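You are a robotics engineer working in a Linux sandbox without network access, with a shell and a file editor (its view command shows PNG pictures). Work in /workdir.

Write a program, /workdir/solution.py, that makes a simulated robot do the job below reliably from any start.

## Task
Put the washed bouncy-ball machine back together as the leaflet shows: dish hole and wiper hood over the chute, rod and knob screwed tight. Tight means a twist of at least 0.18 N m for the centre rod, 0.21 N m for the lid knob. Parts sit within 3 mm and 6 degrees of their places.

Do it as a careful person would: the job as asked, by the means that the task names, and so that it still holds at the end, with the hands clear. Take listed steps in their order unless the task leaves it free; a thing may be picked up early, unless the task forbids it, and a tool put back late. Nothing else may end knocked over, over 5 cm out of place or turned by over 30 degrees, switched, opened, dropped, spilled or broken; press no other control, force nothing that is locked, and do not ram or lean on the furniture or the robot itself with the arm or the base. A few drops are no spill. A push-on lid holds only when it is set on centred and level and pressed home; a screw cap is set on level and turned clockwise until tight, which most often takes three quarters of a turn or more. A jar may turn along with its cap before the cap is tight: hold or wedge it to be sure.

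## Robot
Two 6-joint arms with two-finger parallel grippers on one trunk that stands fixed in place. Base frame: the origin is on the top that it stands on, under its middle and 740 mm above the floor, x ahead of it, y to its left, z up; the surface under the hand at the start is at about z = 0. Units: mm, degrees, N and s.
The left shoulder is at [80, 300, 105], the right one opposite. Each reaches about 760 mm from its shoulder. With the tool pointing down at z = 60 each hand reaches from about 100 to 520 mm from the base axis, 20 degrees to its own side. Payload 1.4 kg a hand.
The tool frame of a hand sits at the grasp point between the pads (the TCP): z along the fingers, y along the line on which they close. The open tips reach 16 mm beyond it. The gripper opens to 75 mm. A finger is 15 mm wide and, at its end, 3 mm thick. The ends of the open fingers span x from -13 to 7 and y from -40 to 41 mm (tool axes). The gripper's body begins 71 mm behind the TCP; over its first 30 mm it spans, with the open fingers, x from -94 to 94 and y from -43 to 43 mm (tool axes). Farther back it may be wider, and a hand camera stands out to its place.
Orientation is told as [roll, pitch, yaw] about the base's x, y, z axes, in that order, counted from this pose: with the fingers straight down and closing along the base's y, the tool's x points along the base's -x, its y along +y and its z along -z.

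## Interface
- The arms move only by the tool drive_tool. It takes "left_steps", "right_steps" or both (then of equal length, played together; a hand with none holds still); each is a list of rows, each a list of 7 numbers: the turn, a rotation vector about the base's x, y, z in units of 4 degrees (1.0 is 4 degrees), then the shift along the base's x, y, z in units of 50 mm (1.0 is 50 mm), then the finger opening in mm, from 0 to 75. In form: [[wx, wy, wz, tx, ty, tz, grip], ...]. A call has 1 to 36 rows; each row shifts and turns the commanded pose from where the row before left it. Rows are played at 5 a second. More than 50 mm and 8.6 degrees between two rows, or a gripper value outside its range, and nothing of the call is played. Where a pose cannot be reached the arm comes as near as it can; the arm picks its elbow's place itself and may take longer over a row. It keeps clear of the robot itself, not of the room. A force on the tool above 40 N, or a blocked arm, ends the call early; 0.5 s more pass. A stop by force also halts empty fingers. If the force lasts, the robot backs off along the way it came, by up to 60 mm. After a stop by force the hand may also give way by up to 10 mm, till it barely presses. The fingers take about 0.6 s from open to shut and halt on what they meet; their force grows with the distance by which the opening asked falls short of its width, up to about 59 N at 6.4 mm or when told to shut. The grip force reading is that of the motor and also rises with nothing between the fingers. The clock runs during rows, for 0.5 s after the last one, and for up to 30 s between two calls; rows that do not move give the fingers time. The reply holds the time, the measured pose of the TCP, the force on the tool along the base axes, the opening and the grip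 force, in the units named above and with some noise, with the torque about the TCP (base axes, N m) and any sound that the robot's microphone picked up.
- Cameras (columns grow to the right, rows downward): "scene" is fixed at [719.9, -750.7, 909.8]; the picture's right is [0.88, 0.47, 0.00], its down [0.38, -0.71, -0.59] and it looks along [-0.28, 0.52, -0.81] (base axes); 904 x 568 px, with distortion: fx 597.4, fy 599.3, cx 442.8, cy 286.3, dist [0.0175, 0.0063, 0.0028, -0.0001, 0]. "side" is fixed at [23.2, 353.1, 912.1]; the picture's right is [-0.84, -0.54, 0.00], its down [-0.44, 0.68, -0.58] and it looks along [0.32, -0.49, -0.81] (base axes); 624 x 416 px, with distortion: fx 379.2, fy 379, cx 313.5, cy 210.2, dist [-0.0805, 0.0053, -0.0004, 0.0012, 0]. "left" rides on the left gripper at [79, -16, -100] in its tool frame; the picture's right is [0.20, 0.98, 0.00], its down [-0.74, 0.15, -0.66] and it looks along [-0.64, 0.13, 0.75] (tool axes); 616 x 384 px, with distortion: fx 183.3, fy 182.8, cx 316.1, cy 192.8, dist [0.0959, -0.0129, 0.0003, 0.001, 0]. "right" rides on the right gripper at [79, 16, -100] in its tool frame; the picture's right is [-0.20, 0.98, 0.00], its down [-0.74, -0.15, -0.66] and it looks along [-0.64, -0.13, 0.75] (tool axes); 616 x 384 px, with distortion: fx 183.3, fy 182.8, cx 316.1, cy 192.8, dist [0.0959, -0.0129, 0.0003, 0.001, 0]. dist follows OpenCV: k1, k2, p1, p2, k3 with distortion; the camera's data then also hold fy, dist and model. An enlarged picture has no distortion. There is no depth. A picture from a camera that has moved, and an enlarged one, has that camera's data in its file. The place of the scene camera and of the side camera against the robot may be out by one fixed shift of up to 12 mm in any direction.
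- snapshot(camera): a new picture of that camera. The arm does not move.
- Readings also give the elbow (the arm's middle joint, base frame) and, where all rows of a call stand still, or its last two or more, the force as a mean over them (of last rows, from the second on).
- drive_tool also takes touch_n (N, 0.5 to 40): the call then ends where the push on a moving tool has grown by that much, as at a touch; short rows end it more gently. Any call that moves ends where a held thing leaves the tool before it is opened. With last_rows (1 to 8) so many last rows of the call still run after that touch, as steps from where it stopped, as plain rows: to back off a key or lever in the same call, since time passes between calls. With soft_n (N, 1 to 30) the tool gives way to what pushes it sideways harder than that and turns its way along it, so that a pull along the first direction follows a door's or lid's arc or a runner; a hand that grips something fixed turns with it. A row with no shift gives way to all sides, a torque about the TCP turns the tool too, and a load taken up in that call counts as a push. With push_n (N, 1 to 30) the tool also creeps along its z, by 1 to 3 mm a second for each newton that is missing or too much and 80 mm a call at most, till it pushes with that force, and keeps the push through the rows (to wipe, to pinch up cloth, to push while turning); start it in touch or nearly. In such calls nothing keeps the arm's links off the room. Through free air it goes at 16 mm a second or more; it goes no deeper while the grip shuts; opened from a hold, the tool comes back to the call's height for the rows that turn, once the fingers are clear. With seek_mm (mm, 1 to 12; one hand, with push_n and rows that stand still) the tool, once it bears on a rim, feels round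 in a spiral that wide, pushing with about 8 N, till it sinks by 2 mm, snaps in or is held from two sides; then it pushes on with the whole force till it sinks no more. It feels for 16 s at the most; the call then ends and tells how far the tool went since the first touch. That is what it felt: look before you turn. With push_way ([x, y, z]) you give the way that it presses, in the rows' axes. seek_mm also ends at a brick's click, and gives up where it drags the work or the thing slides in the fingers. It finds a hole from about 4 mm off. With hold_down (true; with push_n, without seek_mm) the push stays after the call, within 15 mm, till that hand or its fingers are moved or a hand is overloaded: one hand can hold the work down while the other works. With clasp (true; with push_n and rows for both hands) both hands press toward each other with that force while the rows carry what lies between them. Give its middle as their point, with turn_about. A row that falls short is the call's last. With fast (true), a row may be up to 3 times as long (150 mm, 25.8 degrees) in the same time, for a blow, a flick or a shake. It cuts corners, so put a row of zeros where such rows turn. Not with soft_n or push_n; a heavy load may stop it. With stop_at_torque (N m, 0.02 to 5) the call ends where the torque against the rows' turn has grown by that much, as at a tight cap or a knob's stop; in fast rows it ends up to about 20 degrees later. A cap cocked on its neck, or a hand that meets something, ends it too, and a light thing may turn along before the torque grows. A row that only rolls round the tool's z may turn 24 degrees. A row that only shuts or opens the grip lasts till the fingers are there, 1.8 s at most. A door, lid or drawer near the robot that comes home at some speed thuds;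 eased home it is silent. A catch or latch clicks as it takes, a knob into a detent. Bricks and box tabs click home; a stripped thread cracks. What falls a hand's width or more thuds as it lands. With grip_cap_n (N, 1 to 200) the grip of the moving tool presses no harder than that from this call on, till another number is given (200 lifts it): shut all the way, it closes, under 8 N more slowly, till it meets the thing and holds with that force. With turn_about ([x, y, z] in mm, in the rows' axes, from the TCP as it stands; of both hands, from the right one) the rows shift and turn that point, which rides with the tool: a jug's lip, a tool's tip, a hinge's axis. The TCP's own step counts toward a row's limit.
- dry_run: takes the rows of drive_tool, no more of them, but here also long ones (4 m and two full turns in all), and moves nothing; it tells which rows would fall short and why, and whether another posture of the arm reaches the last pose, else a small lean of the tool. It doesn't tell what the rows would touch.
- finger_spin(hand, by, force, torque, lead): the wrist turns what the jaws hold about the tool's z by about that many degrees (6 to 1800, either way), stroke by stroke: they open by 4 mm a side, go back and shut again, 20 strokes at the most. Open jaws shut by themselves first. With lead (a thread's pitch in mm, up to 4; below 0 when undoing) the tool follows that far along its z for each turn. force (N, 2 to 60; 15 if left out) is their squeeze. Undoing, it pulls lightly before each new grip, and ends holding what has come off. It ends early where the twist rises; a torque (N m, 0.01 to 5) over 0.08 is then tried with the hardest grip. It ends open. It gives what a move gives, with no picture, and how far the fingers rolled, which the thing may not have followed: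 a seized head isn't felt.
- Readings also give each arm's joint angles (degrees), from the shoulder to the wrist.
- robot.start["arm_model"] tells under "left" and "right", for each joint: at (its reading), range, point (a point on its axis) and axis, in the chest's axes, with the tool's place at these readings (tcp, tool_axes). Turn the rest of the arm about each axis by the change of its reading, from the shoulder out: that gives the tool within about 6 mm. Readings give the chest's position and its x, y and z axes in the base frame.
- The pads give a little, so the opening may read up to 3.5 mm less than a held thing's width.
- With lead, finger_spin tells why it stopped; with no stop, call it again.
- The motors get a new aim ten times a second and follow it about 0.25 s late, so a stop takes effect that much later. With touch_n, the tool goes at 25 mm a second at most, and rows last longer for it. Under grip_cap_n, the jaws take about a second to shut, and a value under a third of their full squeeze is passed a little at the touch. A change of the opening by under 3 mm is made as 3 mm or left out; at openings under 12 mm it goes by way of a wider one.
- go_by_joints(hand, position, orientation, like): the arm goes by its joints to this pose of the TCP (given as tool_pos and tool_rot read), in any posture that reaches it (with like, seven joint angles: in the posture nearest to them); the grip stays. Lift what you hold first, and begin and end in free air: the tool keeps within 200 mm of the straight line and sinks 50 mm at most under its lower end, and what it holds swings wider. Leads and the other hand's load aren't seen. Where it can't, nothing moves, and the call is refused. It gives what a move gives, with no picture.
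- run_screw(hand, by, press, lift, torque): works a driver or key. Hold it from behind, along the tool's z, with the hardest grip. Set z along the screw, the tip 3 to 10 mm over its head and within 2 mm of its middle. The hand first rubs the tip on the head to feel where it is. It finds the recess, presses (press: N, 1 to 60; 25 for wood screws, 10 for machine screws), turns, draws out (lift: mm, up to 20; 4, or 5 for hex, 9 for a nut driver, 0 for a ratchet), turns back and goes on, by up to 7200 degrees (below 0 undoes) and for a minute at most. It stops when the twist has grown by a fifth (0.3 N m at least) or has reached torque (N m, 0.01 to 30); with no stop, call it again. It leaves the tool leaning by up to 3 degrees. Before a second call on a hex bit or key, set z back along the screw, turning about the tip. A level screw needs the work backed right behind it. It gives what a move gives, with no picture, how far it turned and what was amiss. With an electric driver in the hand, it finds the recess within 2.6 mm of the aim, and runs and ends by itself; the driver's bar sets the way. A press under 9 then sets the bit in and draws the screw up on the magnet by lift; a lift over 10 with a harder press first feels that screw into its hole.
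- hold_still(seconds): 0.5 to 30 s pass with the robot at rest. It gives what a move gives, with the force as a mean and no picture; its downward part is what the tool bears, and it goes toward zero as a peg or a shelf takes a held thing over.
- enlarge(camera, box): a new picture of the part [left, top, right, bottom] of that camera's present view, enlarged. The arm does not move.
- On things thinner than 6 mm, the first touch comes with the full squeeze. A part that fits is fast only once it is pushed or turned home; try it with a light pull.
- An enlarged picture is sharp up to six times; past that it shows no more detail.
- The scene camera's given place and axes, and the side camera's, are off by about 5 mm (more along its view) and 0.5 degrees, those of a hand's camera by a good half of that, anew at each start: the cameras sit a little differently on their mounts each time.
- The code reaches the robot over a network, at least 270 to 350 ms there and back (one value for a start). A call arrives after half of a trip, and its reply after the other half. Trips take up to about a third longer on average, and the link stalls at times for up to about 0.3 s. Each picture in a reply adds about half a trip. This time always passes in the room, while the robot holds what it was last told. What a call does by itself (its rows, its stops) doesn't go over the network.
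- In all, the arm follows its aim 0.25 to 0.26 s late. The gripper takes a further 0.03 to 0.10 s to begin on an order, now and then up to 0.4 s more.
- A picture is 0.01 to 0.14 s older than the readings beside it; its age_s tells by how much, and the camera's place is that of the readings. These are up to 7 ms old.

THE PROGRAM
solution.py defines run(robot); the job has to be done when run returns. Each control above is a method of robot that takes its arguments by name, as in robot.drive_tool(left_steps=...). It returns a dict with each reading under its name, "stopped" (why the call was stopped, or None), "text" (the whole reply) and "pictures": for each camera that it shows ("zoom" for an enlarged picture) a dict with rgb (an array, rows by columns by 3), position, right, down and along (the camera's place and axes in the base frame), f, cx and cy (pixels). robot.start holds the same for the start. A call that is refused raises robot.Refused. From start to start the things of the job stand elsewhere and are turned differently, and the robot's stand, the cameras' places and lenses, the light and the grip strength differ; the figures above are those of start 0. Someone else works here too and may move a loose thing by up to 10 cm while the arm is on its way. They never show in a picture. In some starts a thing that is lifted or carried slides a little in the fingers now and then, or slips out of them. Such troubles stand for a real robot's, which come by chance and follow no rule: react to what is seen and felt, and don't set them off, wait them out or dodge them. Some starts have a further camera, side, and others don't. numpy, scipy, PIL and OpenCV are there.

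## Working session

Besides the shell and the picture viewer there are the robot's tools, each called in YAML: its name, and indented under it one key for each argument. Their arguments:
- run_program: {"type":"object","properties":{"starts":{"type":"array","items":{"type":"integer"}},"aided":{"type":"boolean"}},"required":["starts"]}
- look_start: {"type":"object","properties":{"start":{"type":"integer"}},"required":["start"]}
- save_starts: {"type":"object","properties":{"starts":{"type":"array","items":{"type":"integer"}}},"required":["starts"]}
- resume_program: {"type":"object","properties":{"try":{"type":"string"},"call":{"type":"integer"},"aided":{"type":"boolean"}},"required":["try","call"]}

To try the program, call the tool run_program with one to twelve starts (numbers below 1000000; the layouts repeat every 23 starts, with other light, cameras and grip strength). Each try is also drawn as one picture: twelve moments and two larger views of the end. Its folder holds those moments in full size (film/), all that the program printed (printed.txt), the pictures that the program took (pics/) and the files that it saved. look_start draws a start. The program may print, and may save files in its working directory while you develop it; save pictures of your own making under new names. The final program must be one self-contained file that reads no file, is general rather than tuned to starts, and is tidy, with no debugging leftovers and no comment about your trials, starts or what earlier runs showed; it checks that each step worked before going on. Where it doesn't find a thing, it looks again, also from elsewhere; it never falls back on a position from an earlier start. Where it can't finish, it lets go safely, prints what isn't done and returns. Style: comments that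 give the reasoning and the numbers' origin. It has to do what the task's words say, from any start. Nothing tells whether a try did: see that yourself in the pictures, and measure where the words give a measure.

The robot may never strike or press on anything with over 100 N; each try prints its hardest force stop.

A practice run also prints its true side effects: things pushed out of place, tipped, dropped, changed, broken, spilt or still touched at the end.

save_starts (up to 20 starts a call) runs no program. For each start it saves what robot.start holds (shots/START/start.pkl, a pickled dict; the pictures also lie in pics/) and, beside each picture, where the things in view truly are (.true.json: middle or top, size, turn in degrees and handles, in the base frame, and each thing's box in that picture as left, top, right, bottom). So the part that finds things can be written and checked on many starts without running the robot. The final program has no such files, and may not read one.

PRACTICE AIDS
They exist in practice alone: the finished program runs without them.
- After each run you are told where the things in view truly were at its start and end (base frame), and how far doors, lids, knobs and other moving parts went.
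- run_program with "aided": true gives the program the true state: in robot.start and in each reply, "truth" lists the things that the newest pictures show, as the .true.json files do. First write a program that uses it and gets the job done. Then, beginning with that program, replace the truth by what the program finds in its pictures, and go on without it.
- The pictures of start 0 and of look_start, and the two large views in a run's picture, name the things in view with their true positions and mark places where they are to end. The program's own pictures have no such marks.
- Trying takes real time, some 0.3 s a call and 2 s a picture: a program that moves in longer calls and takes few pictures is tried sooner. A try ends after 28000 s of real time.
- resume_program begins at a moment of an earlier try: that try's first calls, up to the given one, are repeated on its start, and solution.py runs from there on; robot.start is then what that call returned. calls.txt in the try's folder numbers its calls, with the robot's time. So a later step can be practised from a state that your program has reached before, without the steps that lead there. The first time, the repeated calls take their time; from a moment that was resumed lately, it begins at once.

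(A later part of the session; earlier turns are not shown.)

```bash
cd /workdir; L=runs/025_start94/log.txt; grep "== SURVEY" $L | cut -c1-700; n=$(grep -n "Moved('knob')" $L | head -1 | cut -d: -f1); sed -n $((n-14)),$((n+22))p $L | grep -v "driv\|state\|next_leg" | cut -c1-260
```

```text
== SURVEY whee err[-3.4  2.3  0.5] yaw0.3 tilt0.1/0.0; leaf err[-21.2  -2.5  -1.2] yaw-0.7 tilt0.5/0.0; lid err[-4.9  1.1 -1.2] yaw-0.6 tilt0.3/0.0; body err[-1.   0.1  0.5] yaw-0.2 tilt0.4/0.0; foot err[-1.9  1.5  0.2] yaw-0.0 tilt0.1/0.0; dish err[-0.1  1.2 -0.1] yaw-0.6 tilt0.2/0.0; wipe err[-3.1  0.7 -0.7] yaw-0.7 tilt0.0/0.0; cup err[-0.4  1.2 -0.7] yaw-0.7 tilt0.3/0.0; glob err[-4.6 -0.2 -0.4] yaw2.8 tilt0.6/0.0; mech err[-0.6  2.  -0.1] yaw0.3 tilt0.1/0.0; chut err[-2.4  2.8 -0.7] yaw-0.1 tilt0.1/0.0; rod err[-3.2 -1.6 -0.2] yaw-5.1 tilt0.3/0.0; knob err[-0.9  2.4 -2.4] yaw6.0 tilt0.1/0.0
== LEG #376 wheel right g 160 lean 28 low 14 w 28 cost 0.8 seat 0s
>> pick #377 wheel
>> approach #377 right  wheel
 see #379 right 0.2s whee 0.94/612 err[-2.6  2.7  0.5] yaw0.2 tilt0.1/0.0 
 see #380 right 0.4s wipe!! 0.32/458 
 see #381 right 0.3s wipe!! 0.28/458 err[-2.5  1.2 -0.7] yaw-0.7 tilt0.0/0.0 
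>> find #381 right wiper
 see #382 right 1.1s rod 0.60/256 err[-2.7 -1.2 -0.1] yaw-5.7 tilt0.2/0.0; whee 0.86/612; foot 0.78/203; chut 0.70/133; body 0.85/235; mech 0.77/133; dish 0.67/104; knob 0.75/167; leaf 0.95/384 
>> spot #381-383 right 2s missing ['wipe'] | found 
 see #384 scene 0.9s lid 0.84/611 err[-3.8  1.8 -1.4] yaw-0.3 tilt0.3/0.0; rod 0.79/257; whee 0.76/640; foot 0.71/239; body 0.84/245; dish 0.76/540; knob 0.87/119; glob 0.69/985; leaf 0.84/750 
>> spot #383-385 scene 3s missing [] | found wipe err[-2.7  2.5 -0.5] yaw-0.8 tilt0.0/0.0
!! TROUBLE in approach: Moved('knob')
== LEG #385 wheel right g 160 lean 28 low 14 w 28 cost 0.8 seat 0s
>> pick #385 wheel
>> approach #385 right  wheel
 see #386 right 0.1s whee 0.94/612 err[-2.4  3.4  0.7] yaw-0.0 tilt0.1/0.0 
 see #387 right 0.2s wipe!! 0.31/459 
 see #388 right 0.2s wipe!! 0.27/459 err[-2.7  2.5 -0.5] yaw-0.8 tilt0.0/0.0 
>> find #388 right wiper
 see #389 right 0.7s rod 0.57/257 err[-3.  -0.8 -0.2] yaw-6.1 tilt0.2/0.0; whee 0.86/612; foot 0.76/203; chut 0.74/132; body 0.86/235; mech 0.76/133; dish 0.65/104; knob 0.75/169; leaf 0.95/382 
>> spot #388-390 right 1s missing ['wipe'] | found 
 see #391 scene 1.0s lid 0.83/612 err[-3.6  1.8 -1.5] yaw-0.3 tilt0.3/0.0; rod 0.80/257; whee 0.76/640; knob 0.87/119; foot 0.71/239; body 0.86/245; dish 0.75/539; glob 0.70/985; leaf 0.87/750 
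>> spot #390-392 scene 3s missing [] | found wipe err[-2.7  2.5 -0.5] yaw-0.8 tilt0.0/0.0
!! TROUBLE in approach: Moved('knob')
== LEG #392 wheel right g 160 lean 28 low 14 w 28 cost 0.8 seat 0s
>> pick #392 wheel
>> approach #392 right  wheel
 see #393 right 0.1s whee 0.94/612 err[-2.4  3.4  0.7] yaw-0.1 tilt0.1/0.0 
```

```bash
cd /workdir; L=runs/025_start93/log.txt; n=$(grep -n "TROUBLE" $L | head -1 | cut -d: -f1); sed -n $((n-14)),$((n+75))p $L | grep -v "state\|next_leg\|TEXT" | cut -c1-200
```

```text
  #153 t412 driv l n29  [515.1, 233.5, 151.7] F [-1.4, -0.3, -0.3] M [-0.01, 0.0, 0.01] w 21.2  
 see #154 left 0.2s body 0.87/631 err[-1.7  2.5 -0.3] yaw0.5 tilt0.1/0.0 
 see #155 left 0.1s  
  #156 t416 driv l n5  [552.6, 227.9, 126.0] F [-3.4, 0.5, -0.5] M [0.02, 0.02, 0.0] w 21.2  
 see #157 left 0.2s body 0.84/591 err[-1.6  2.5 -0.3] yaw0.6 tilt0.1/0.0 
  #158 t420 driv l n11  [555.5, 226.2, 84.0] F [1.8, -0.8, 0.6] M [0.01, -0.01, -0.01] w 21.2  
 see #159 left 0.2s body 0.84/475 err[-1.5  2.5 -0.3] yaw0.6 tilt0.1/0.0 
  #160 t422 driv l n3  [555.2, 226.2, 84.4] F [-2.9, -0.7, 0.3] M [0.01, -0.1, 0.03] w 3.2  
  #161 t426 driv l n13  [552.7, 226.1, 123.9] F [-2.0, -0.9, -4.2] M [-0.11, 0.17, 0.04] w 3.2  
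 see #162 left 1.3s body 0.71/437 err[-0.2  3.4  1.3] yaw0.4 tilt1.1/1.0 
>> insert #162 body
>> approach #162 left  foot
  #163 t431 driv l n36  [502.0, 177.6, 290.3] F [0.0, -1.1, 0.2] M [-0.01, 0.02, -0.01] w 0.0 stopped in row 10 (left hand): the held thing left the tool; the commanded pose is now the measured one 
!! TROUBLE in approach: Trouble('the left arm was stopped on its way: stopped in row 10 (left hand): the held thing left the tool; the commanded pose is now the measured one')
>> recover #163 body
  #164 t433 driv l n3  [502.1, 177.8, 290.2] F [0.4, -0.3, -0.2] M [0.02, -0.03, 0.01] w 13.1  
>> fell_in #164 left body
<< fell_in False
>> find #164 left body
 see #165 left 0.5s rod 0.91/254 err[-1.1  2.2 -0.5] yaw3.6 tilt0.1/0.0; lid 0.84/337; glob 0.61/1000; leaf 0.68/568 
>> spot #164-166 left 2s missing [] | found body err[ 6.2 -6.8 -7.7] yaw-88.8 tilt0.0/88.0
 see #167 scene 0.1s foot 0.65/620 err[-1.5  2.8  0. ] yaw0.1 tilt0.1/0.0; cup 0.86/331; chut 0.91/386 
== LEG #167 body right g 34 lean 52 low 76 w 3.4 cost 6.9 [456. 120.   0.] 0s
  #168 t443 driv l n28  [170.4, 473.5, 375.8] F [0.6, 0.7, 1.1] M [-0.03, 0.01, 0.02] w 13.1  
>> pick #168 body
>> approach #168 right  body
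  #169 t451 driv r n36  [466.8, 21.8, 184.1] F [-0.9, -0.3, 0.4] M [0.02, 0.03, -0.01] w 20.9  
  #170 t452 driv r n1  [466.8, 21.8, 184.1] F [-0.4, -1.0, 0.6] M [-0.03, 0.01, -0.01] w 20.9  
 see #171 right 0.4s body!! 0.30/674 err[ 6.2 -6.8 -7.7] yaw-88.8 tilt0.0/88.0 
>> find #171 right body
 see #172 right 0.4s dish? 0.00/0 err[-1.2  3.1 -0. ] yaw-0.3 tilt0.0/0.0; jar 0.64/497; leaf 0.78/320 
>> spot #171-175 right 2s missing ['body'] | found 
 see #176 scene 0.6s dish 0.72/492 err[ 1.2  2.9 -0. ] yaw-0.5 tilt0.0/0.0; lid 0.78/573; rod 0.78/260; wipe 0.82/449; foot 0.64/292; chut 0.72/349; mech 0.58/58; whee 0.88/57; glob 0.62/1000; jar 0.6
>> spot #175-179 scene 3s missing ['body'] | found 
 see #180 side 1.5s lid 0.82/612 err[-3.3  3.4 -0.1] yaw1.4 tilt0.1/0.0; rod 0.77/258; whee 0.67/639; dish 0.69/334; mech 0.53/421; foot 0.67/203; cup 0.65/252; wipe 0.83/57; knob 0.86/81; glob 0.70/1
>> spot #179-181 side 3s missing [] | found body err[ 1.8 14.4 -8. ] yaw-178.9 tilt0.0/88.0
!! TROUBLE in approach: Moved('body')
== LEG #181 body left g 14 lean 36 low 76 w 3.4 cost 9.1 [120.  60. 120.] 0s
  #182 t475 driv r n36  [180.5, -471.6, 393.2] F [1.1, -0.3, -0.1] M [-0.05, -0.04, -0.07] w 20.9  
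  #183 t476 driv r n1  [180.5, -471.6, 393.2] F [2.0, -0.7, -0.2] M [-0.05, 0.04, -0.03] w 20.9  
>> pick #183 body
>> approach #183 left  body
  #184 t484 driv l n36  [480.4, 46.7, 146.7] F [-1.6, 1.1, -1.2] M [0.03, 0.01, 0.05] w 20.9  
 see #185 left 0.6s body 0.43/679 err[ 3.5 -3.9 -8. ] yaw-179.5 tilt0.0/88.0 
 see #186 left 0.3s  
!! TROUBLE in approach: Moved('body')
== LEG #186 body left g 24 lean 44 low 76 w 3.4 cost 1.3 seat 0s
>> pick #186 body
>> approach #186 left  body
  #187 t489 driv l n6  [480.8, 45.2, 139.9] F [2.1, -1.5, 0.7] M [-0.01, -0.02, -0.02] w 20.9  
  #188 t491 driv l n5  [478.0, 29.0, 149.7] F [-10.4, 4.3, -4.8] M [-0.01, -0.05, 0.05] w 20.9  
 see #189 left 0.5s body!! 0.41/564 err[ 3.2 -4.1 -8. ] yaw0.4 tilt0.0/88.0 
>> find #189 left body
 see #190 left 0.6s lid 0.85/503 err[-3.4  2.6 -0.2] yaw1.4 tilt0.1/0.0; rod 0.92/248; wipe 0.98/41; glob 0.64/962; leaf 0.71/403 
>> spot #189-193 left 4s missing ['body'] | found 
 see #194 scene 1.7s rod 0.79/259 err[-2.2  1.3 -0.6] yaw5.3 tilt0.0/0.0; foot 0.69/620; cup 0.67/324; chut 0.72/391; whee 0.80/635; wipe 0.78/449; lid 0.78/416; dish 0.73/286; mech 0.66/468; knob 0.8
>> spot #193-197 scene 5s missing ['body'] | found 
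 see #198 side 1.5s lid 0.77/555 err[-4.3  3.2 -0.2] yaw5.8 tilt0.1/0.0; whee 0.67/639; wipe 0.70/451; mech 0.52/421; knob 0.77/171; foot 0.65/148; chut 0.46/50; dish 0.75/77; glob 0.69/530; jar 0.54/
>> spot #197-201 side 4s missing ['body'] | found 
  #202 t516 driv l n22  [186.5, 90.4, 284.2] F [0.4, -1.5, 0.9] M [-0.02, 0.02, -0.02] w 20.9  
 see #203 left 1.6s rod 0.84/256 err[-2.3  1.9 -0.7] yaw5.3 tilt0.1/0.0; lid 0.71/560; foot 0.76/576; cup 0.77/388; chut 0.60/285; wipe 0.68/457; glob 0.57/977; leaf 0.75/510 
>> spot #202-204 left 3s missing [] | found body err[12.7 -3.3 -7.9] yaw-179.0 tilt0.1/88.0
!! TROUBLE in approach: Moved('knob')
== LEG #204 body left g 68 lean 44 low 82 w 3.4 cost 10.7 [120.  60. 120.] 0s
>> pick #204 body
>> approach #204 left  body
  #205 t522 driv l n6  [187.1, 89.9, 283.7] F [1.2, -0.4, 1.7] M [-0.01, 0.08, -0.01] w 20.9  
  #206 t526 driv l n18  [467.3, 31.7, 172.8] F [8.1, -3.2, 4.5] M [0.08, 0.05, 0.0] w 20.9  
 see #207 left 0.3s body!! 0.42/689 err[12.7 -3.3 -7.9] yaw-179.0 tilt0.1/88.0 
>> find #207 left body
 see #208 left 0.5s lid 0.86/554 err[-2.9  3.  -0.5] yaw-5.8 tilt0.1/0.0; rod 0.92/254; wipe 0.98/35; glob 0.59/981; leaf 0.76/416 
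>> spot #207-211 left 4s missing ['body'] | found 
 see #212 scene 1.3s rod 0.79/259 err[-2.5  2.  -0.7] yaw5.2 tilt0.0/0.0; foot 0.69/619; cup 0.66/324; chut 0.69/394; whee 0.81/635; lid 0.77/420; wipe 0.81/449; dish 0.73/295; mech 0.66/468; knob 0.8
>> spot #211-215 scene 5s missing ['body'] | found 
 see #216 side 1.2s lid 0.77/553 err[-4.6  3.7 -0.6] yaw2.0 tilt0.1/0.0; whee 0.67/639; wipe 0.70/448; mech 0.52/421; knob 0.77/170; foot 0.66/141; chut 0.65/50; dish 0.70/75; glob 0.72/536; jar 0.60/
>> spot #215-219 side 4s missing ['body'] | found 
  #220 t550 driv l n17  [189.9, 93.1, 286.6] F [1.1, -0.7, 2.2] M [0.0, -0.03, 0.02] w 20.9  
```

```bash
cd /workdir; wc -l src/*; ls runs | tail -30
```

```text
    84 src/a_geo.py
    97 src/b_kin.py
   138 src/c_shape.py
   101 src/d_parts.py
   100 src/e_view.py
   246 src/f_fit.py
   192 src/g_room.py
   141 src/h_plan.py
   162 src/i_rig.py
   190 src/j_room.py
   269 src/jj_find.py
   531 src/k_job.py
  2251 total
022_start41
022_start42
022_start43
022_start44
022_start45
023_start69
023_start70
023_start71
023_start72
023_start73
023_start74
023_start76
023_start78
023_start82
023_start83
023_start85
023_start87
024_start74
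025_start103
025_start104
025_start105
025_start106
025_start111
025_start113
025_start114
025_start92
025_start93
025_start94
025_start95
025_start99
```

```bash
cd /workdir; cat src/a_geo.py src/b_kin.py src/c_shape.py src/d_parts.py
```

```text
import contextlib
import copy
import functools
import itertools

import cv2
import numpy as np
from scipy.linalg import block_diag
from scipy.spatial import ConvexHull
from scipy.spatial.transform import Rotation

UP = np.array([0.0, 0.0, 1.0])


# ---------------------------------------------------------------- poses
# A pose is a 4 x 4 matrix in mm. A twist is [turn (degrees), shift (mm)].

def pose(R=None, p=(0, 0, 0)):
    T = np.eye(4)
    if R is not None:
        T[:3, :3] = R
    T[:3, 3] = p
    return T


def turn(w):
    """Rotation matrix of a rotation vector in degrees."""
    return cv2.Rodrigues(np.radians(np.asarray(w, float)))[0]


def turn_of(R):
    return np.degrees(Rotation.from_matrix(R).as_rotvec())


def flat(x, y, z=0.0, yaw=0.0):
    return pose(turn([0, 0, yaw]), (x, y, z))


def inv(T):
    return pose(T[:3, :3].T, -T[:3, :3].T @ T[:3, 3])


def apply(T, X):
    return np.asarray(X, float) @ T[:3, :3].T + T[:3, 3]


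def shifted(T, v):
    return pose(T[:3, :3], T[:3, 3] + v)


def raised(T, dz):
    return shifted(T, UP * dz)


def twisted(T, d, about=None):
    """T after the twist d (base axes) about a point, by default its own origin."""
    c = T[:3, 3] if about is None else np.asarray(about, float)
    R = turn(d[:3])
    return pose(R @ T[:3, :3], R @ (T[:3, 3] - c) + c + d[3:])


def twist_to(A, B):
    """The twist about A's origin that takes A to B."""
    return np.r_[turn_of(B[:3, :3] @ A[:3, :3].T), B[:3, 3] - A[:3, 3]]


def yaw_of(T):
    return np.degrees(np.arctan2(T[1, 0] - T[0, 1], T[0, 0] + T[1, 1]))


def tilt_of(T):
    return np.degrees(np.arccos(np.clip(T[2, 2], -1, 1)))


def wrap(a, period=360.0):
    return (a + period / 2) % period - period / 2


def norm(v):
    return float(np.linalg.norm(v))


def unit(v):
    return v / np.maximum(np.linalg.norm(v, axis=-1, keepdims=True), 1e-9)


# ---------------------------------------------------------------- arm kinematics
# Link sizes as worked out from robot.start["arm_model"]. The six joints are counted in the
# right arm's sense; the left arm reports its 1st, 5th and 6th joint mirrored.

SIDES = ("left", "right")
BASE = {"left": np.array([60.0, 300.0, 105.0]), "right": np.array([60.0, -300.0, 105.0])}
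SHOULDER_OUT, UPPER, FORE, FORE_OFF, WRIST, HAND, TCP_OFF = 20.0, 264.0, 245.0, 60.0, 74.0, 166.3, 44.0
JOINT_RANGE = {"right": np.array([[-148, -88, 2, -88, -88, -118], [173, 118, 175, 88, 88, 118]], float),
               "left": np.array([[-173, -88, 2, -88, -88, -118], [148, 118, 175, 88, 88, 118]], float)}
SOFT = np.repeat([0.72, 5.73], 3)  # degrees per N m, from the joints' lag against the force readings
TOOL_DOWN = np.diag([-1.0, 1.0, -1.0])


def tool_of(side, reading):
    R = Rotation.from_euler("xyz", reading[side + "_tool_rot"], degrees=True).as_matrix()
    return pose(R @ TOOL_DOWN, reading[side + "_tool_pos"])


def chain(side, q):
    """Frames (7, ..., 4, 4) of the six links, each with its origin on its joint, and of the tool."""
    q = np.radians(np.asarray(q, float))
    steps = ((2, BASE[side]), (1, (SHOULDER_OUT, 0, 0)), (1, (0, 0, UPPER)),
             (1, (-FORE_OFF, 0, FORE)), (0, (0, 0, WRIST)), (2, (0, 0, 0)))
    T, frames = np.eye(4), []
    for k, (axis, place) in enumerate(steps):
        i, j = (axis + 1) % 3, (axis + 2) % 3
        step = np.tile(pose(p=place), q.shape[:-1] + (1, 1))
        step[..., i, i] = step[..., j, j] = np.cos(q[..., k])
        step[..., j, i] = np.sin(q[..., k])
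        step[..., i, j] = -step[..., j, i]
        T = T @ step
        frames.append(T)
    return np.array(frames + [T @ pose(p=(TCP_OFF, 0, HAND))])


def jacobian(side, q):
    """The tool's twist for a degree of each joint."""
    frames = chain(side, q)
    axes = frames[np.arange(6), :3, [2, 1, 1, 1, 0, 2]]
    return np.vstack([axes.T, np.radians(np.cross(axes, frames[6, :3, 3] - frames[:6, :3, 3])).T])


def give(side, q, wrench):
    """Degrees by which the soft joints yield to a torque and force (N m, N) at the TCP."""
    return SOFT * (jacobian(side, q).T @ (wrench * np.repeat([1, np.degrees(1e-3)], 3)))


def gravity(side, q):
    """Rough torque (N m) of the arm's weight on each joint; it only shapes the sag that is learnt."""
    frames = chain(side, q)
    axes = frames[np.arange(6), :3, [2, 1, 1, 1, 0, 2]]
    torque = np.zeros(6)
    for link, at, kg in ((1, (0, 0, 132), 1.4), (2, (-50, 0, 130), 1.0), (3, (-30, 0, 50), 0.45),
                         (4, (0, 0, 10), 0.4), (5, (9, 0, 76), 0.7)):
        moment = np.cross(apply(frames[link], at) - frames[:6, :3, 3], -9.81e-3 * kg * UP)
        torque[:link + 1] += (axes * moment).sum(1)[:link + 1]
    return torque


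def solve_joints(side, T, offset=0.0):
    """Joint readings for tool poses (..., 4, 4), elbow up, and the least room to a joint's end."""
    x, z = T[..., :3, 0], T[..., :3, 2]
    w = T[..., :3, 3] - TCP_OFF * x - HAND * z - BASE[side]
    q1 = np.arctan2(w[..., 1], w[..., 0])
    c, s = np.cos(q1), np.sin(q1)
    ahead, across = (lambda v: c * v[..., 0] + s * v[..., 1]), (lambda v: c * v[..., 1] - s * v[..., 0])
    pitch = np.arctan2(ahead(z), z[..., 2]) % (2 * np.pi)
    q5 = -np.arcsin(np.clip(across(z), -1, 1))
    q6 = np.arctan2(across(x), across(T[..., :3, 1]))
    r = ahead(w) - SHOULDER_OUT - WRIST * np.sin(pitch)
    h = w[..., 2] - WRIST * np.cos(pitch)
    fore = np.hypot(FORE, FORE_OFF)
    cos_bend = (r * r + h * h - UPPER ** 2 - fore ** 2) / (2 * UPPER * fore)
    bend = np.arccos(np.clip(cos_bend, -1, 1))
    q2 = np.arctan2(r, h) - np.arctan2(fore * np.sin(bend), UPPER + fore * np.cos(bend))
    q3 = bend + np.arctan2(FORE_OFF, FORE)
    q = np.degrees(np.stack([q1, q2, q3, pitch - q2 - q3, q5, q6], -1)) - offset
    low, high = JOINT_RANGE[side]
    room = np.minimum(q - low, high - q).min(-1)
    # A nearly straight elbow counts as a joint's end as well.
    room = np.minimum(room, np.degrees(bend) - 18)
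    return q, np.where(np.abs(cos_bend) < 1, room, -90.0)


class Linkage:
    """An arm as it truly stands: its base displaced, and each joint off its reading by an offset."""

    def __init__(self, side, base=np.eye(4), offset=0.0):
        self.side, self.base, self.offset = side, base, offset

    def frames(self, q):
        return self.base @ chain(self.side, q + self.offset)

    def joints(self, T):
        return solve_joints(self.side, inv(self.base) @ T, self.offset)


# ---------------------------------------------------------------- solids and shapes
# A shape is a union of convex hulls and lathed solids. It gives three things: its edges (to
# fit it to pictures), its triangles (to tell what hides what) and distances (to keep clear).

STEP = 1.5  # mm between the samples on an edge


class Hull:
    def __init__(self, corners):
        h = ConvexHull(np.array(corners, float))
        self.tris = h.points[h.simplices]
        self.planes = np.unique(h.equations.round(6), axis=0)
        self.cones, pts, tan = [], [], []
        for i, others in enumerate(h.neighbors):
            for k, j in enumerate(others):
                if i < j and h.equations[i, :3] @ h.equations[j, :3] < 0.999:
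                    a, b = np.delete(self.tris[i], k, 0)
                    n = max(1, int(norm(b - a) / STEP))
                    pts.append(a + np.outer((np.arange(n) + 0.5) / n, b - a))
                    tan.append(np.tile(unit(b - a), (n, 1)))
        self.pts, self.tan = np.vstack(pts), np.vstack(tan)

    def distance(self, X):
        return (self.planes[:, :3] @ X.reshape(-1, 3).T + self.planes[:, 3:]).max(0).reshape(X.shape[:-1])


def ring(r, z, at=(0, 0)):
    """Samples and tangents of a level circle."""
    a = np.linspace(0, 2 * np.pi, max(12, int(2 * np.pi * r / STEP)), endpoint=False)
    c, s = np.cos(a), np.sin(a)
    return np.c_[at[0] + r * c, at[1] + r * s, z + 0 * a], np.c_[-s, c, 0 * a]


class Lathe:
    """A closed outline of (radius, z) corners, turned about the z axis."""

    def __init__(self, outline):
        self.a = np.array(outline, float)
        self.b = np.roll(self.a, -1, 0)
        n = 32 if self.a[:, 0].max() > 25 else 14
        angles = np.linspace(0, 2 * np.pi, n + 1)
        rim = lambda r, z: np.c_[r * np.cos(angles), r * np.sin(angles), z + 0 * angles]
        tris, rings, self.cones = [], [], []
        for before, a, b in zip(np.roll(self.a, 1, 0), self.a, self.b):
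            A, B = rim(*a), rim(*b)
            if a[0] > 0:
                tris.append(np.stack([A[:-1], A[1:], B[1:]], 1))
                if unit(a - before) @ unit(b - a) < 0.94:
                    rings.append(ring(*a))
            if b[0] > 0:
                tris.append(np.stack([A[:-1], B[1:], B[:-1]], 1))
            if a[1] != b[1] and min(a[0], b[0]) > 0:
                self.cones.append((*a, *b))
        self.tris = np.vstack(tris)
        self.pts, self.tan = (np.vstack(part) for part in zip(*rings))

    def distance(self, X):
        x, y, z = X.reshape(-1, 3).T
        r, z, (dr, dz) = np.hypot(x, y) - self.a[:, :1], z - self.a[:, 1:], (self.b - self.a).T[..., None]
        t = np.clip((r * dr + z * dz) / (dr * dr + dz * dz), 0, 1)
        d = np.sqrt(((r - t * dr) ** 2 + (z - t * dz) ** 2)[self.a[:, 0] + self.b[:, 0] > 0].min(0))
        crossings = ((z > 0) != (z > dz)) & (r < z * (dr / np.where(dz == 0, 1, dz)))
        return np.where(crossings.sum(0) % 2 == 1, -d, d).reshape(X.shape[:-1])


def box(x0, x1, y0, y1, z0, z1):
    return Hull([(x, y, z) for x in (x0, x1) for y in (y0, y1) for z in (z0, z1)])


def prism(axis, outline, a, b):
    """A convex outline (in the two other axes, in their order) drawn out along an axis."""
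    return Hull([np.insert(np.array(p, float), "xyz".index(axis), e) for p in outline for e in (a, b)])


class Shape:
    def __init__(self, solids, marks=(), clear=False):
        """marks: further (samples, tangents) that lie on the surface, such as the rims of holes."""
        self.solids, self.clear = solids, clear
        self.tris = np.vstack([s.tris for s in solids])
        self.cones = [c for s in solids for c in s.cones]
        pts, tan = np.vstack([s.pts for s in solids]), np.vstack([s.tan for s in solids])
        # Where solids meet flush, the material fills half or all of a small circle round the edge.
        u = unit(np.cross(tan, [0.31, 0.57, 0.76]))
        v = np.cross(tan, u)
        angles = np.linspace(0.05, 0.05 + 2 * np.pi, 24, endpoint=False)
        filled = sum(self.distance(pts + 0.05 * (np.cos(a) * u + np.sin(a) * v)) < 0 for a in angles)
        real = (filled != 12) & (filled < 24)
        self.pts = np.vstack([pts[real]] + [m[0] for m in marks])
        self.tan = np.vstack([tan[real]] + [m[1] for m in marks])
        corners = self.tris.reshape(-1, 3)
        self.low, self.high = corners.min(0), corners.max(0)
        self.middle = (self.low + self.high) / 2
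        self.radius = np.linalg.norm(corners - self.middle, axis=1).max()
        self.corners = corners[ConvexHull(corners).vertices]

    def distance(self, X):
        return np.min([s.distance(X) for s in self.solids], 0)

    def edges(self, eye):
        """Edge samples and tangents, with the outlines that round faces show to this eye."""
        pts, tan = [self.pts], [self.tan]
        far, bearing = np.hypot(eye[0], eye[1]), np.arctan2(eye[1], eye[0])
        for r0, z0, r1, z1 in self.cones:
            reach = (r0 + (r1 - r0) * (eye[2] - z0) / (z1 - z0)) / max(far, 1e-6)
            n = int(np.hypot(r1 - r0, z1 - z0) / STEP)
            if abs(reach) < 1 and n > 0:
                for a in (bearing - np.arccos(reach), bearing + np.arccos(reach)):
                    A, B = (np.array([r * np.cos(a), r * np.sin(a), z]) for r, z in ((r0, z0), (r1, z1)))
                    pts.append(A + np.outer((np.arange(n) + 0.5) / n, B - A))
                    tan.append(np.tile(unit(B - A), (n, 1)))
        return np.vstack(pts), np.vstack(tan)


def hidden(X, eye, tris, slack=1.2):
    """Which points lie more than slack mm behind one of the triangles, seen from eye."""
    out = np.zeros(len(X), bool)
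    if len(X) == 0 or len(tris) == 0:
        return out
    V = tris - eye
    det = np.linalg.det(V)
    V, det = V[np.abs(det) > 1], det[np.abs(det) > 1]
    # A ray meets a triangle where it is a mix of the rays to the corners with no negative share.
    rows = [(np.cross(V[:, (k + 1) % 3], V[:, (k + 2) % 3]) / det[:, None]).T.astype(np.float32) for k in range(3)]
    D = X - eye
    D = (D - slack * unit(D)).astype(np.float32)
    for i in range(0, len(X), 256):
        a, b, c = (D[i:i + 256] @ m for m in rows)
        out[i:i + 256] = ((np.minimum(np.minimum(a, b), c) > 0) & (a + b + c > 1)).any(1)
    return out


def behind_balls(X, eye, balls):
    """Which points lie behind one of the balls (x, y, z, radius), seen from eye."""
    C, far = balls[:, :3] - eye, np.linalg.norm(X - eye, axis=1)
    along = unit(X - eye) @ C.T
    return (((C * C).sum(1) - along ** 2 < balls[:, 3] ** 2) & (along > 0) & (along < far[:, None])).any(1)


# ---------------------------------------------------------------- the machine's parts
# Sizes in mm, measured by fitting these outlines to enlarged pictures. Every part has its
# origin on the post's axis or in its own middle, level with its underside, and its front at -y.

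def both(make):
    return [make(1), make(-1)]


def make_foot():
    # The plate's edges are rounded, so they show 0.6 mm inside its 140 x 156 x 12.
    solids = [box(-69.4, 69.4, -85.4, 69.4, 0.6, 11.4)]
    for sx in (1, -1):  # four tapered pegs, which go inside the body's corners
        solids += both(lambda sy: Hull([(sx * x, sy * y, z) for z, ends in (
            (12, (40.1, 52.1)), (18, (40.1, 52.1)), (24, (42.6, 49.6))) for x in ends for y in ends]))
    fence = lambda at, out, top: [(at, 12), (at + 3 * out, 12), (at + 3 * out, top), (at + 2.1 * out, top)]
    solids += both(lambda s: prism("y", fence(28.6 * s, s, 19), 11.4, 46.6))  # the cup's frame
    solids += both(lambda s: prism("x", fence(29 + 14.6 * s, s, 19), -31.6, 31.6))
    solids += both(lambda s: prism("y", fence(19.6 * s, s, 19), -48, -16))  # the chute's rails and stops
    solids += both(lambda s: prism("x", fence(-44.6 + 32.5 * s, s, 19), -16, 16))
    return Shape(solids + make_post().solids)


def make_post():
    square = ((4.5, 141.5), (4.5, 149.4), (3.4, 153))
    return Shape([Lathe([(0, 12), (7, 12), (7, 139.8), (6.3, 141.5), (0, 141.5)]),
                  Hull([(x * w, y * w, z) for x in (1, -1) for y in (1, -1) for w, z in square]),
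                  Lathe([(0, 153), (3, 153), (3, 163), (1.8, 164), (0, 164)])])


def make_cup():
    return Shape(both(lambda s: box(27.95 * s, 25.15 * s, -13.9, 13.9, 0, 35.8))
                 + both(lambda s: box(-27.95, 27.95, 13.9 * s, 11.1 * s, 0, 35.8))
                 + [box(-27.95, 27.95, -13.9, 13.9, 0, 3)])


def make_chute():
    cheek = [(-32, 0), (32, 0), (32, 33), (-12.1, 33), (-32, 17.2)]
    return Shape(both(lambda s: prism("x", cheek, 19 * s, 16 * s))
                 + [prism("x", [(-32, 0), (32, 0), (32, 22), (-32, 3.2)], -16, 16), box(-16, 16, -32, -29.5, 0, 16.8)])


def make_body():
    a, b = 56, 52.6
    slot = lambda s: [(a * s, 43.8), (26 * s, 43.8), (26 * s, 95), (28 * s, 100), (a * s, 100)]
    door = lambda s: [(a * s, 43.8), (20.2 * s, 43.8), (20.2 * s, 4), (22.2 * s, 0), (a * s, 0)]
    return Shape(both(lambda s: box(a * s, b * s, -a, a, 0, 100))
                 + [box(-a, a, b, a, 0, 100), box(-30, 30, -a, -b, 36, 43.8)]
                 + both(lambda s: prism("y", slot(s), -a, -b)) + both(lambda s: prism("y", door(s), -a, -b)))


def make_mechanism():
    back = [(5.3, 0), (7.5, 0), (7.5, 53.9), (3.4, 53.9), (3.4, 5)]
    return Shape([box(-31, 31, -4.6, -1.1, 0, 53.9), box(-25.4, 25.4, -1.1, 3.4, 0.5, 53.9), prism("x", back, -31, 31),
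                  box(-19.2, 19.2, -18.7, -13.8, 23, 30.6), box(-13.7, 13.7, -4.66, -4.6, 45.8, 49.6)]
                 + both(lambda s: box(16.1 * s, 24.9 * s, 7.5, 20, 0, 43.5)))


def make_dish():
    wall = [(52.4, 10.8), (61.5, 10.8), (61.5, 38), (59.2, 38), (58.5, 33), (58.5, 23.5), (52.4, 23.5)]
    return Shape([box(-62, 62, -62, 62, 7.3, 10.8), box(-51, 51, -51, 51, 0, 7.3), Lathe(wall)],
                 [ring(7.5, 10.8), ring(14.4, 10.8, (0, -33))])


def make_wheel():
    return Shape([Lathe([(7.4, 0), (51.3, 0), (51.3, 12.1), (14, 12.1), (14, 23.8), (7.4, 23.8)])],
                 [ring(14.3, 12.1, at) for at in ((33, 0), (0, 33), (-33, 0))])


def make_wiper():
    hood = [(x * s, y) for s in (1, -1) for x, y in ((13, -13), (22, -20), (22, -44.2), (11.8, -49.2))]
    return Shape(both(lambda s: box(13 * s, 4.8 * s, -13, 13, 11, 23)) + both(lambda s: box(-13, 13, 13 * s, 4.8 * s, 11, 23))
                 + [prism("z", hood, 11, 13.8), box(-7.9, 7.9, 13, 40, 11, 13.8), box(-1.9, 1.9, 20, 39, 0, 11)]
                 + both(lambda s: box(18 * s, 22 * s, -43, -21, 0, 11)))


@functools.lru_cache(None)
def make_fingers(width):
    """Both fingers in the tool's frame. Sections: z, front x, back x, inner y, outer y."""
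    cuts = ((16, 6.9, -3, -0.37, 2.97), (7, 7.1, -12, 0, 4.5), (-11.4, 7.35, -28.3, 0.71, 7.58),
            (-36, 7.47, -49.9, 2.4, 17.7), (-71, 7.5, -90, 3, 30))
    corners = lambda cuts, s: [(x, s * (y + width / 2), z) for z, *ends in cuts for x in ends[:2] for y in ends[2:]]
    shape = Shape([Hull(corners(part, s)) for part in (cuts[:3], cuts[2:]) for s in (1, -1)])
    exact = shape.pts[:, 2] > -34  # farther back the outline is only good enough to tell what it hides
    shape.pts, shape.tan = shape.pts[exact], shape.tan[exact]
    return shape


SHAPES = {
    "foot": make_foot(), "cup": make_cup(), "chute": make_chute(), "body": make_body(),
    "mechanism": make_mechanism(), "dish": make_dish(), "wheel": make_wheel(), "wiper": make_wiper(),
    "rod": Shape([Lathe([(0, 0), (13, 0), (13, 16), (4, 19.3), (4, 113), (2.9, 115), (0, 115)])]),
    "globe": Shape([Lathe([(54.1, 0), (56.7, 0), (56.7, 100), (54.1, 100)])], clear=True),
    "lid": Shape([Lathe([(4.5, 0), (61.5, 0), (61.5, 9.5), (18, 19), (18, 30.7), (16.5, 32), (4.5, 32)])]),
    "knob": Shape([Lathe([(0, 0), (9, 0), (9, 5), (15.7, 5), (15.7, 17.3), (14.1, 20), (0, 20)])]),
    # Things to keep clear of. The leaflet is an A3 card that leans back by 30 degrees.
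    "leaflet": Shape([prism("x", [(-96.9, 1.8), (-96, 1.3), (51.5, 259.4), (50.6, 259.9)], -210.4, 210.4)]),
    "jar": Shape([Lathe([(0, 0), (44.5, 0), (44.5, 110), (46.7, 110), (46.7, 121.6), (0, 121.6)])]),
}
WALL = Shape([box(-1500, 1500, 115, 400, 0, 900)])  # in the leaflet's frame: it stands at the back of the table
```

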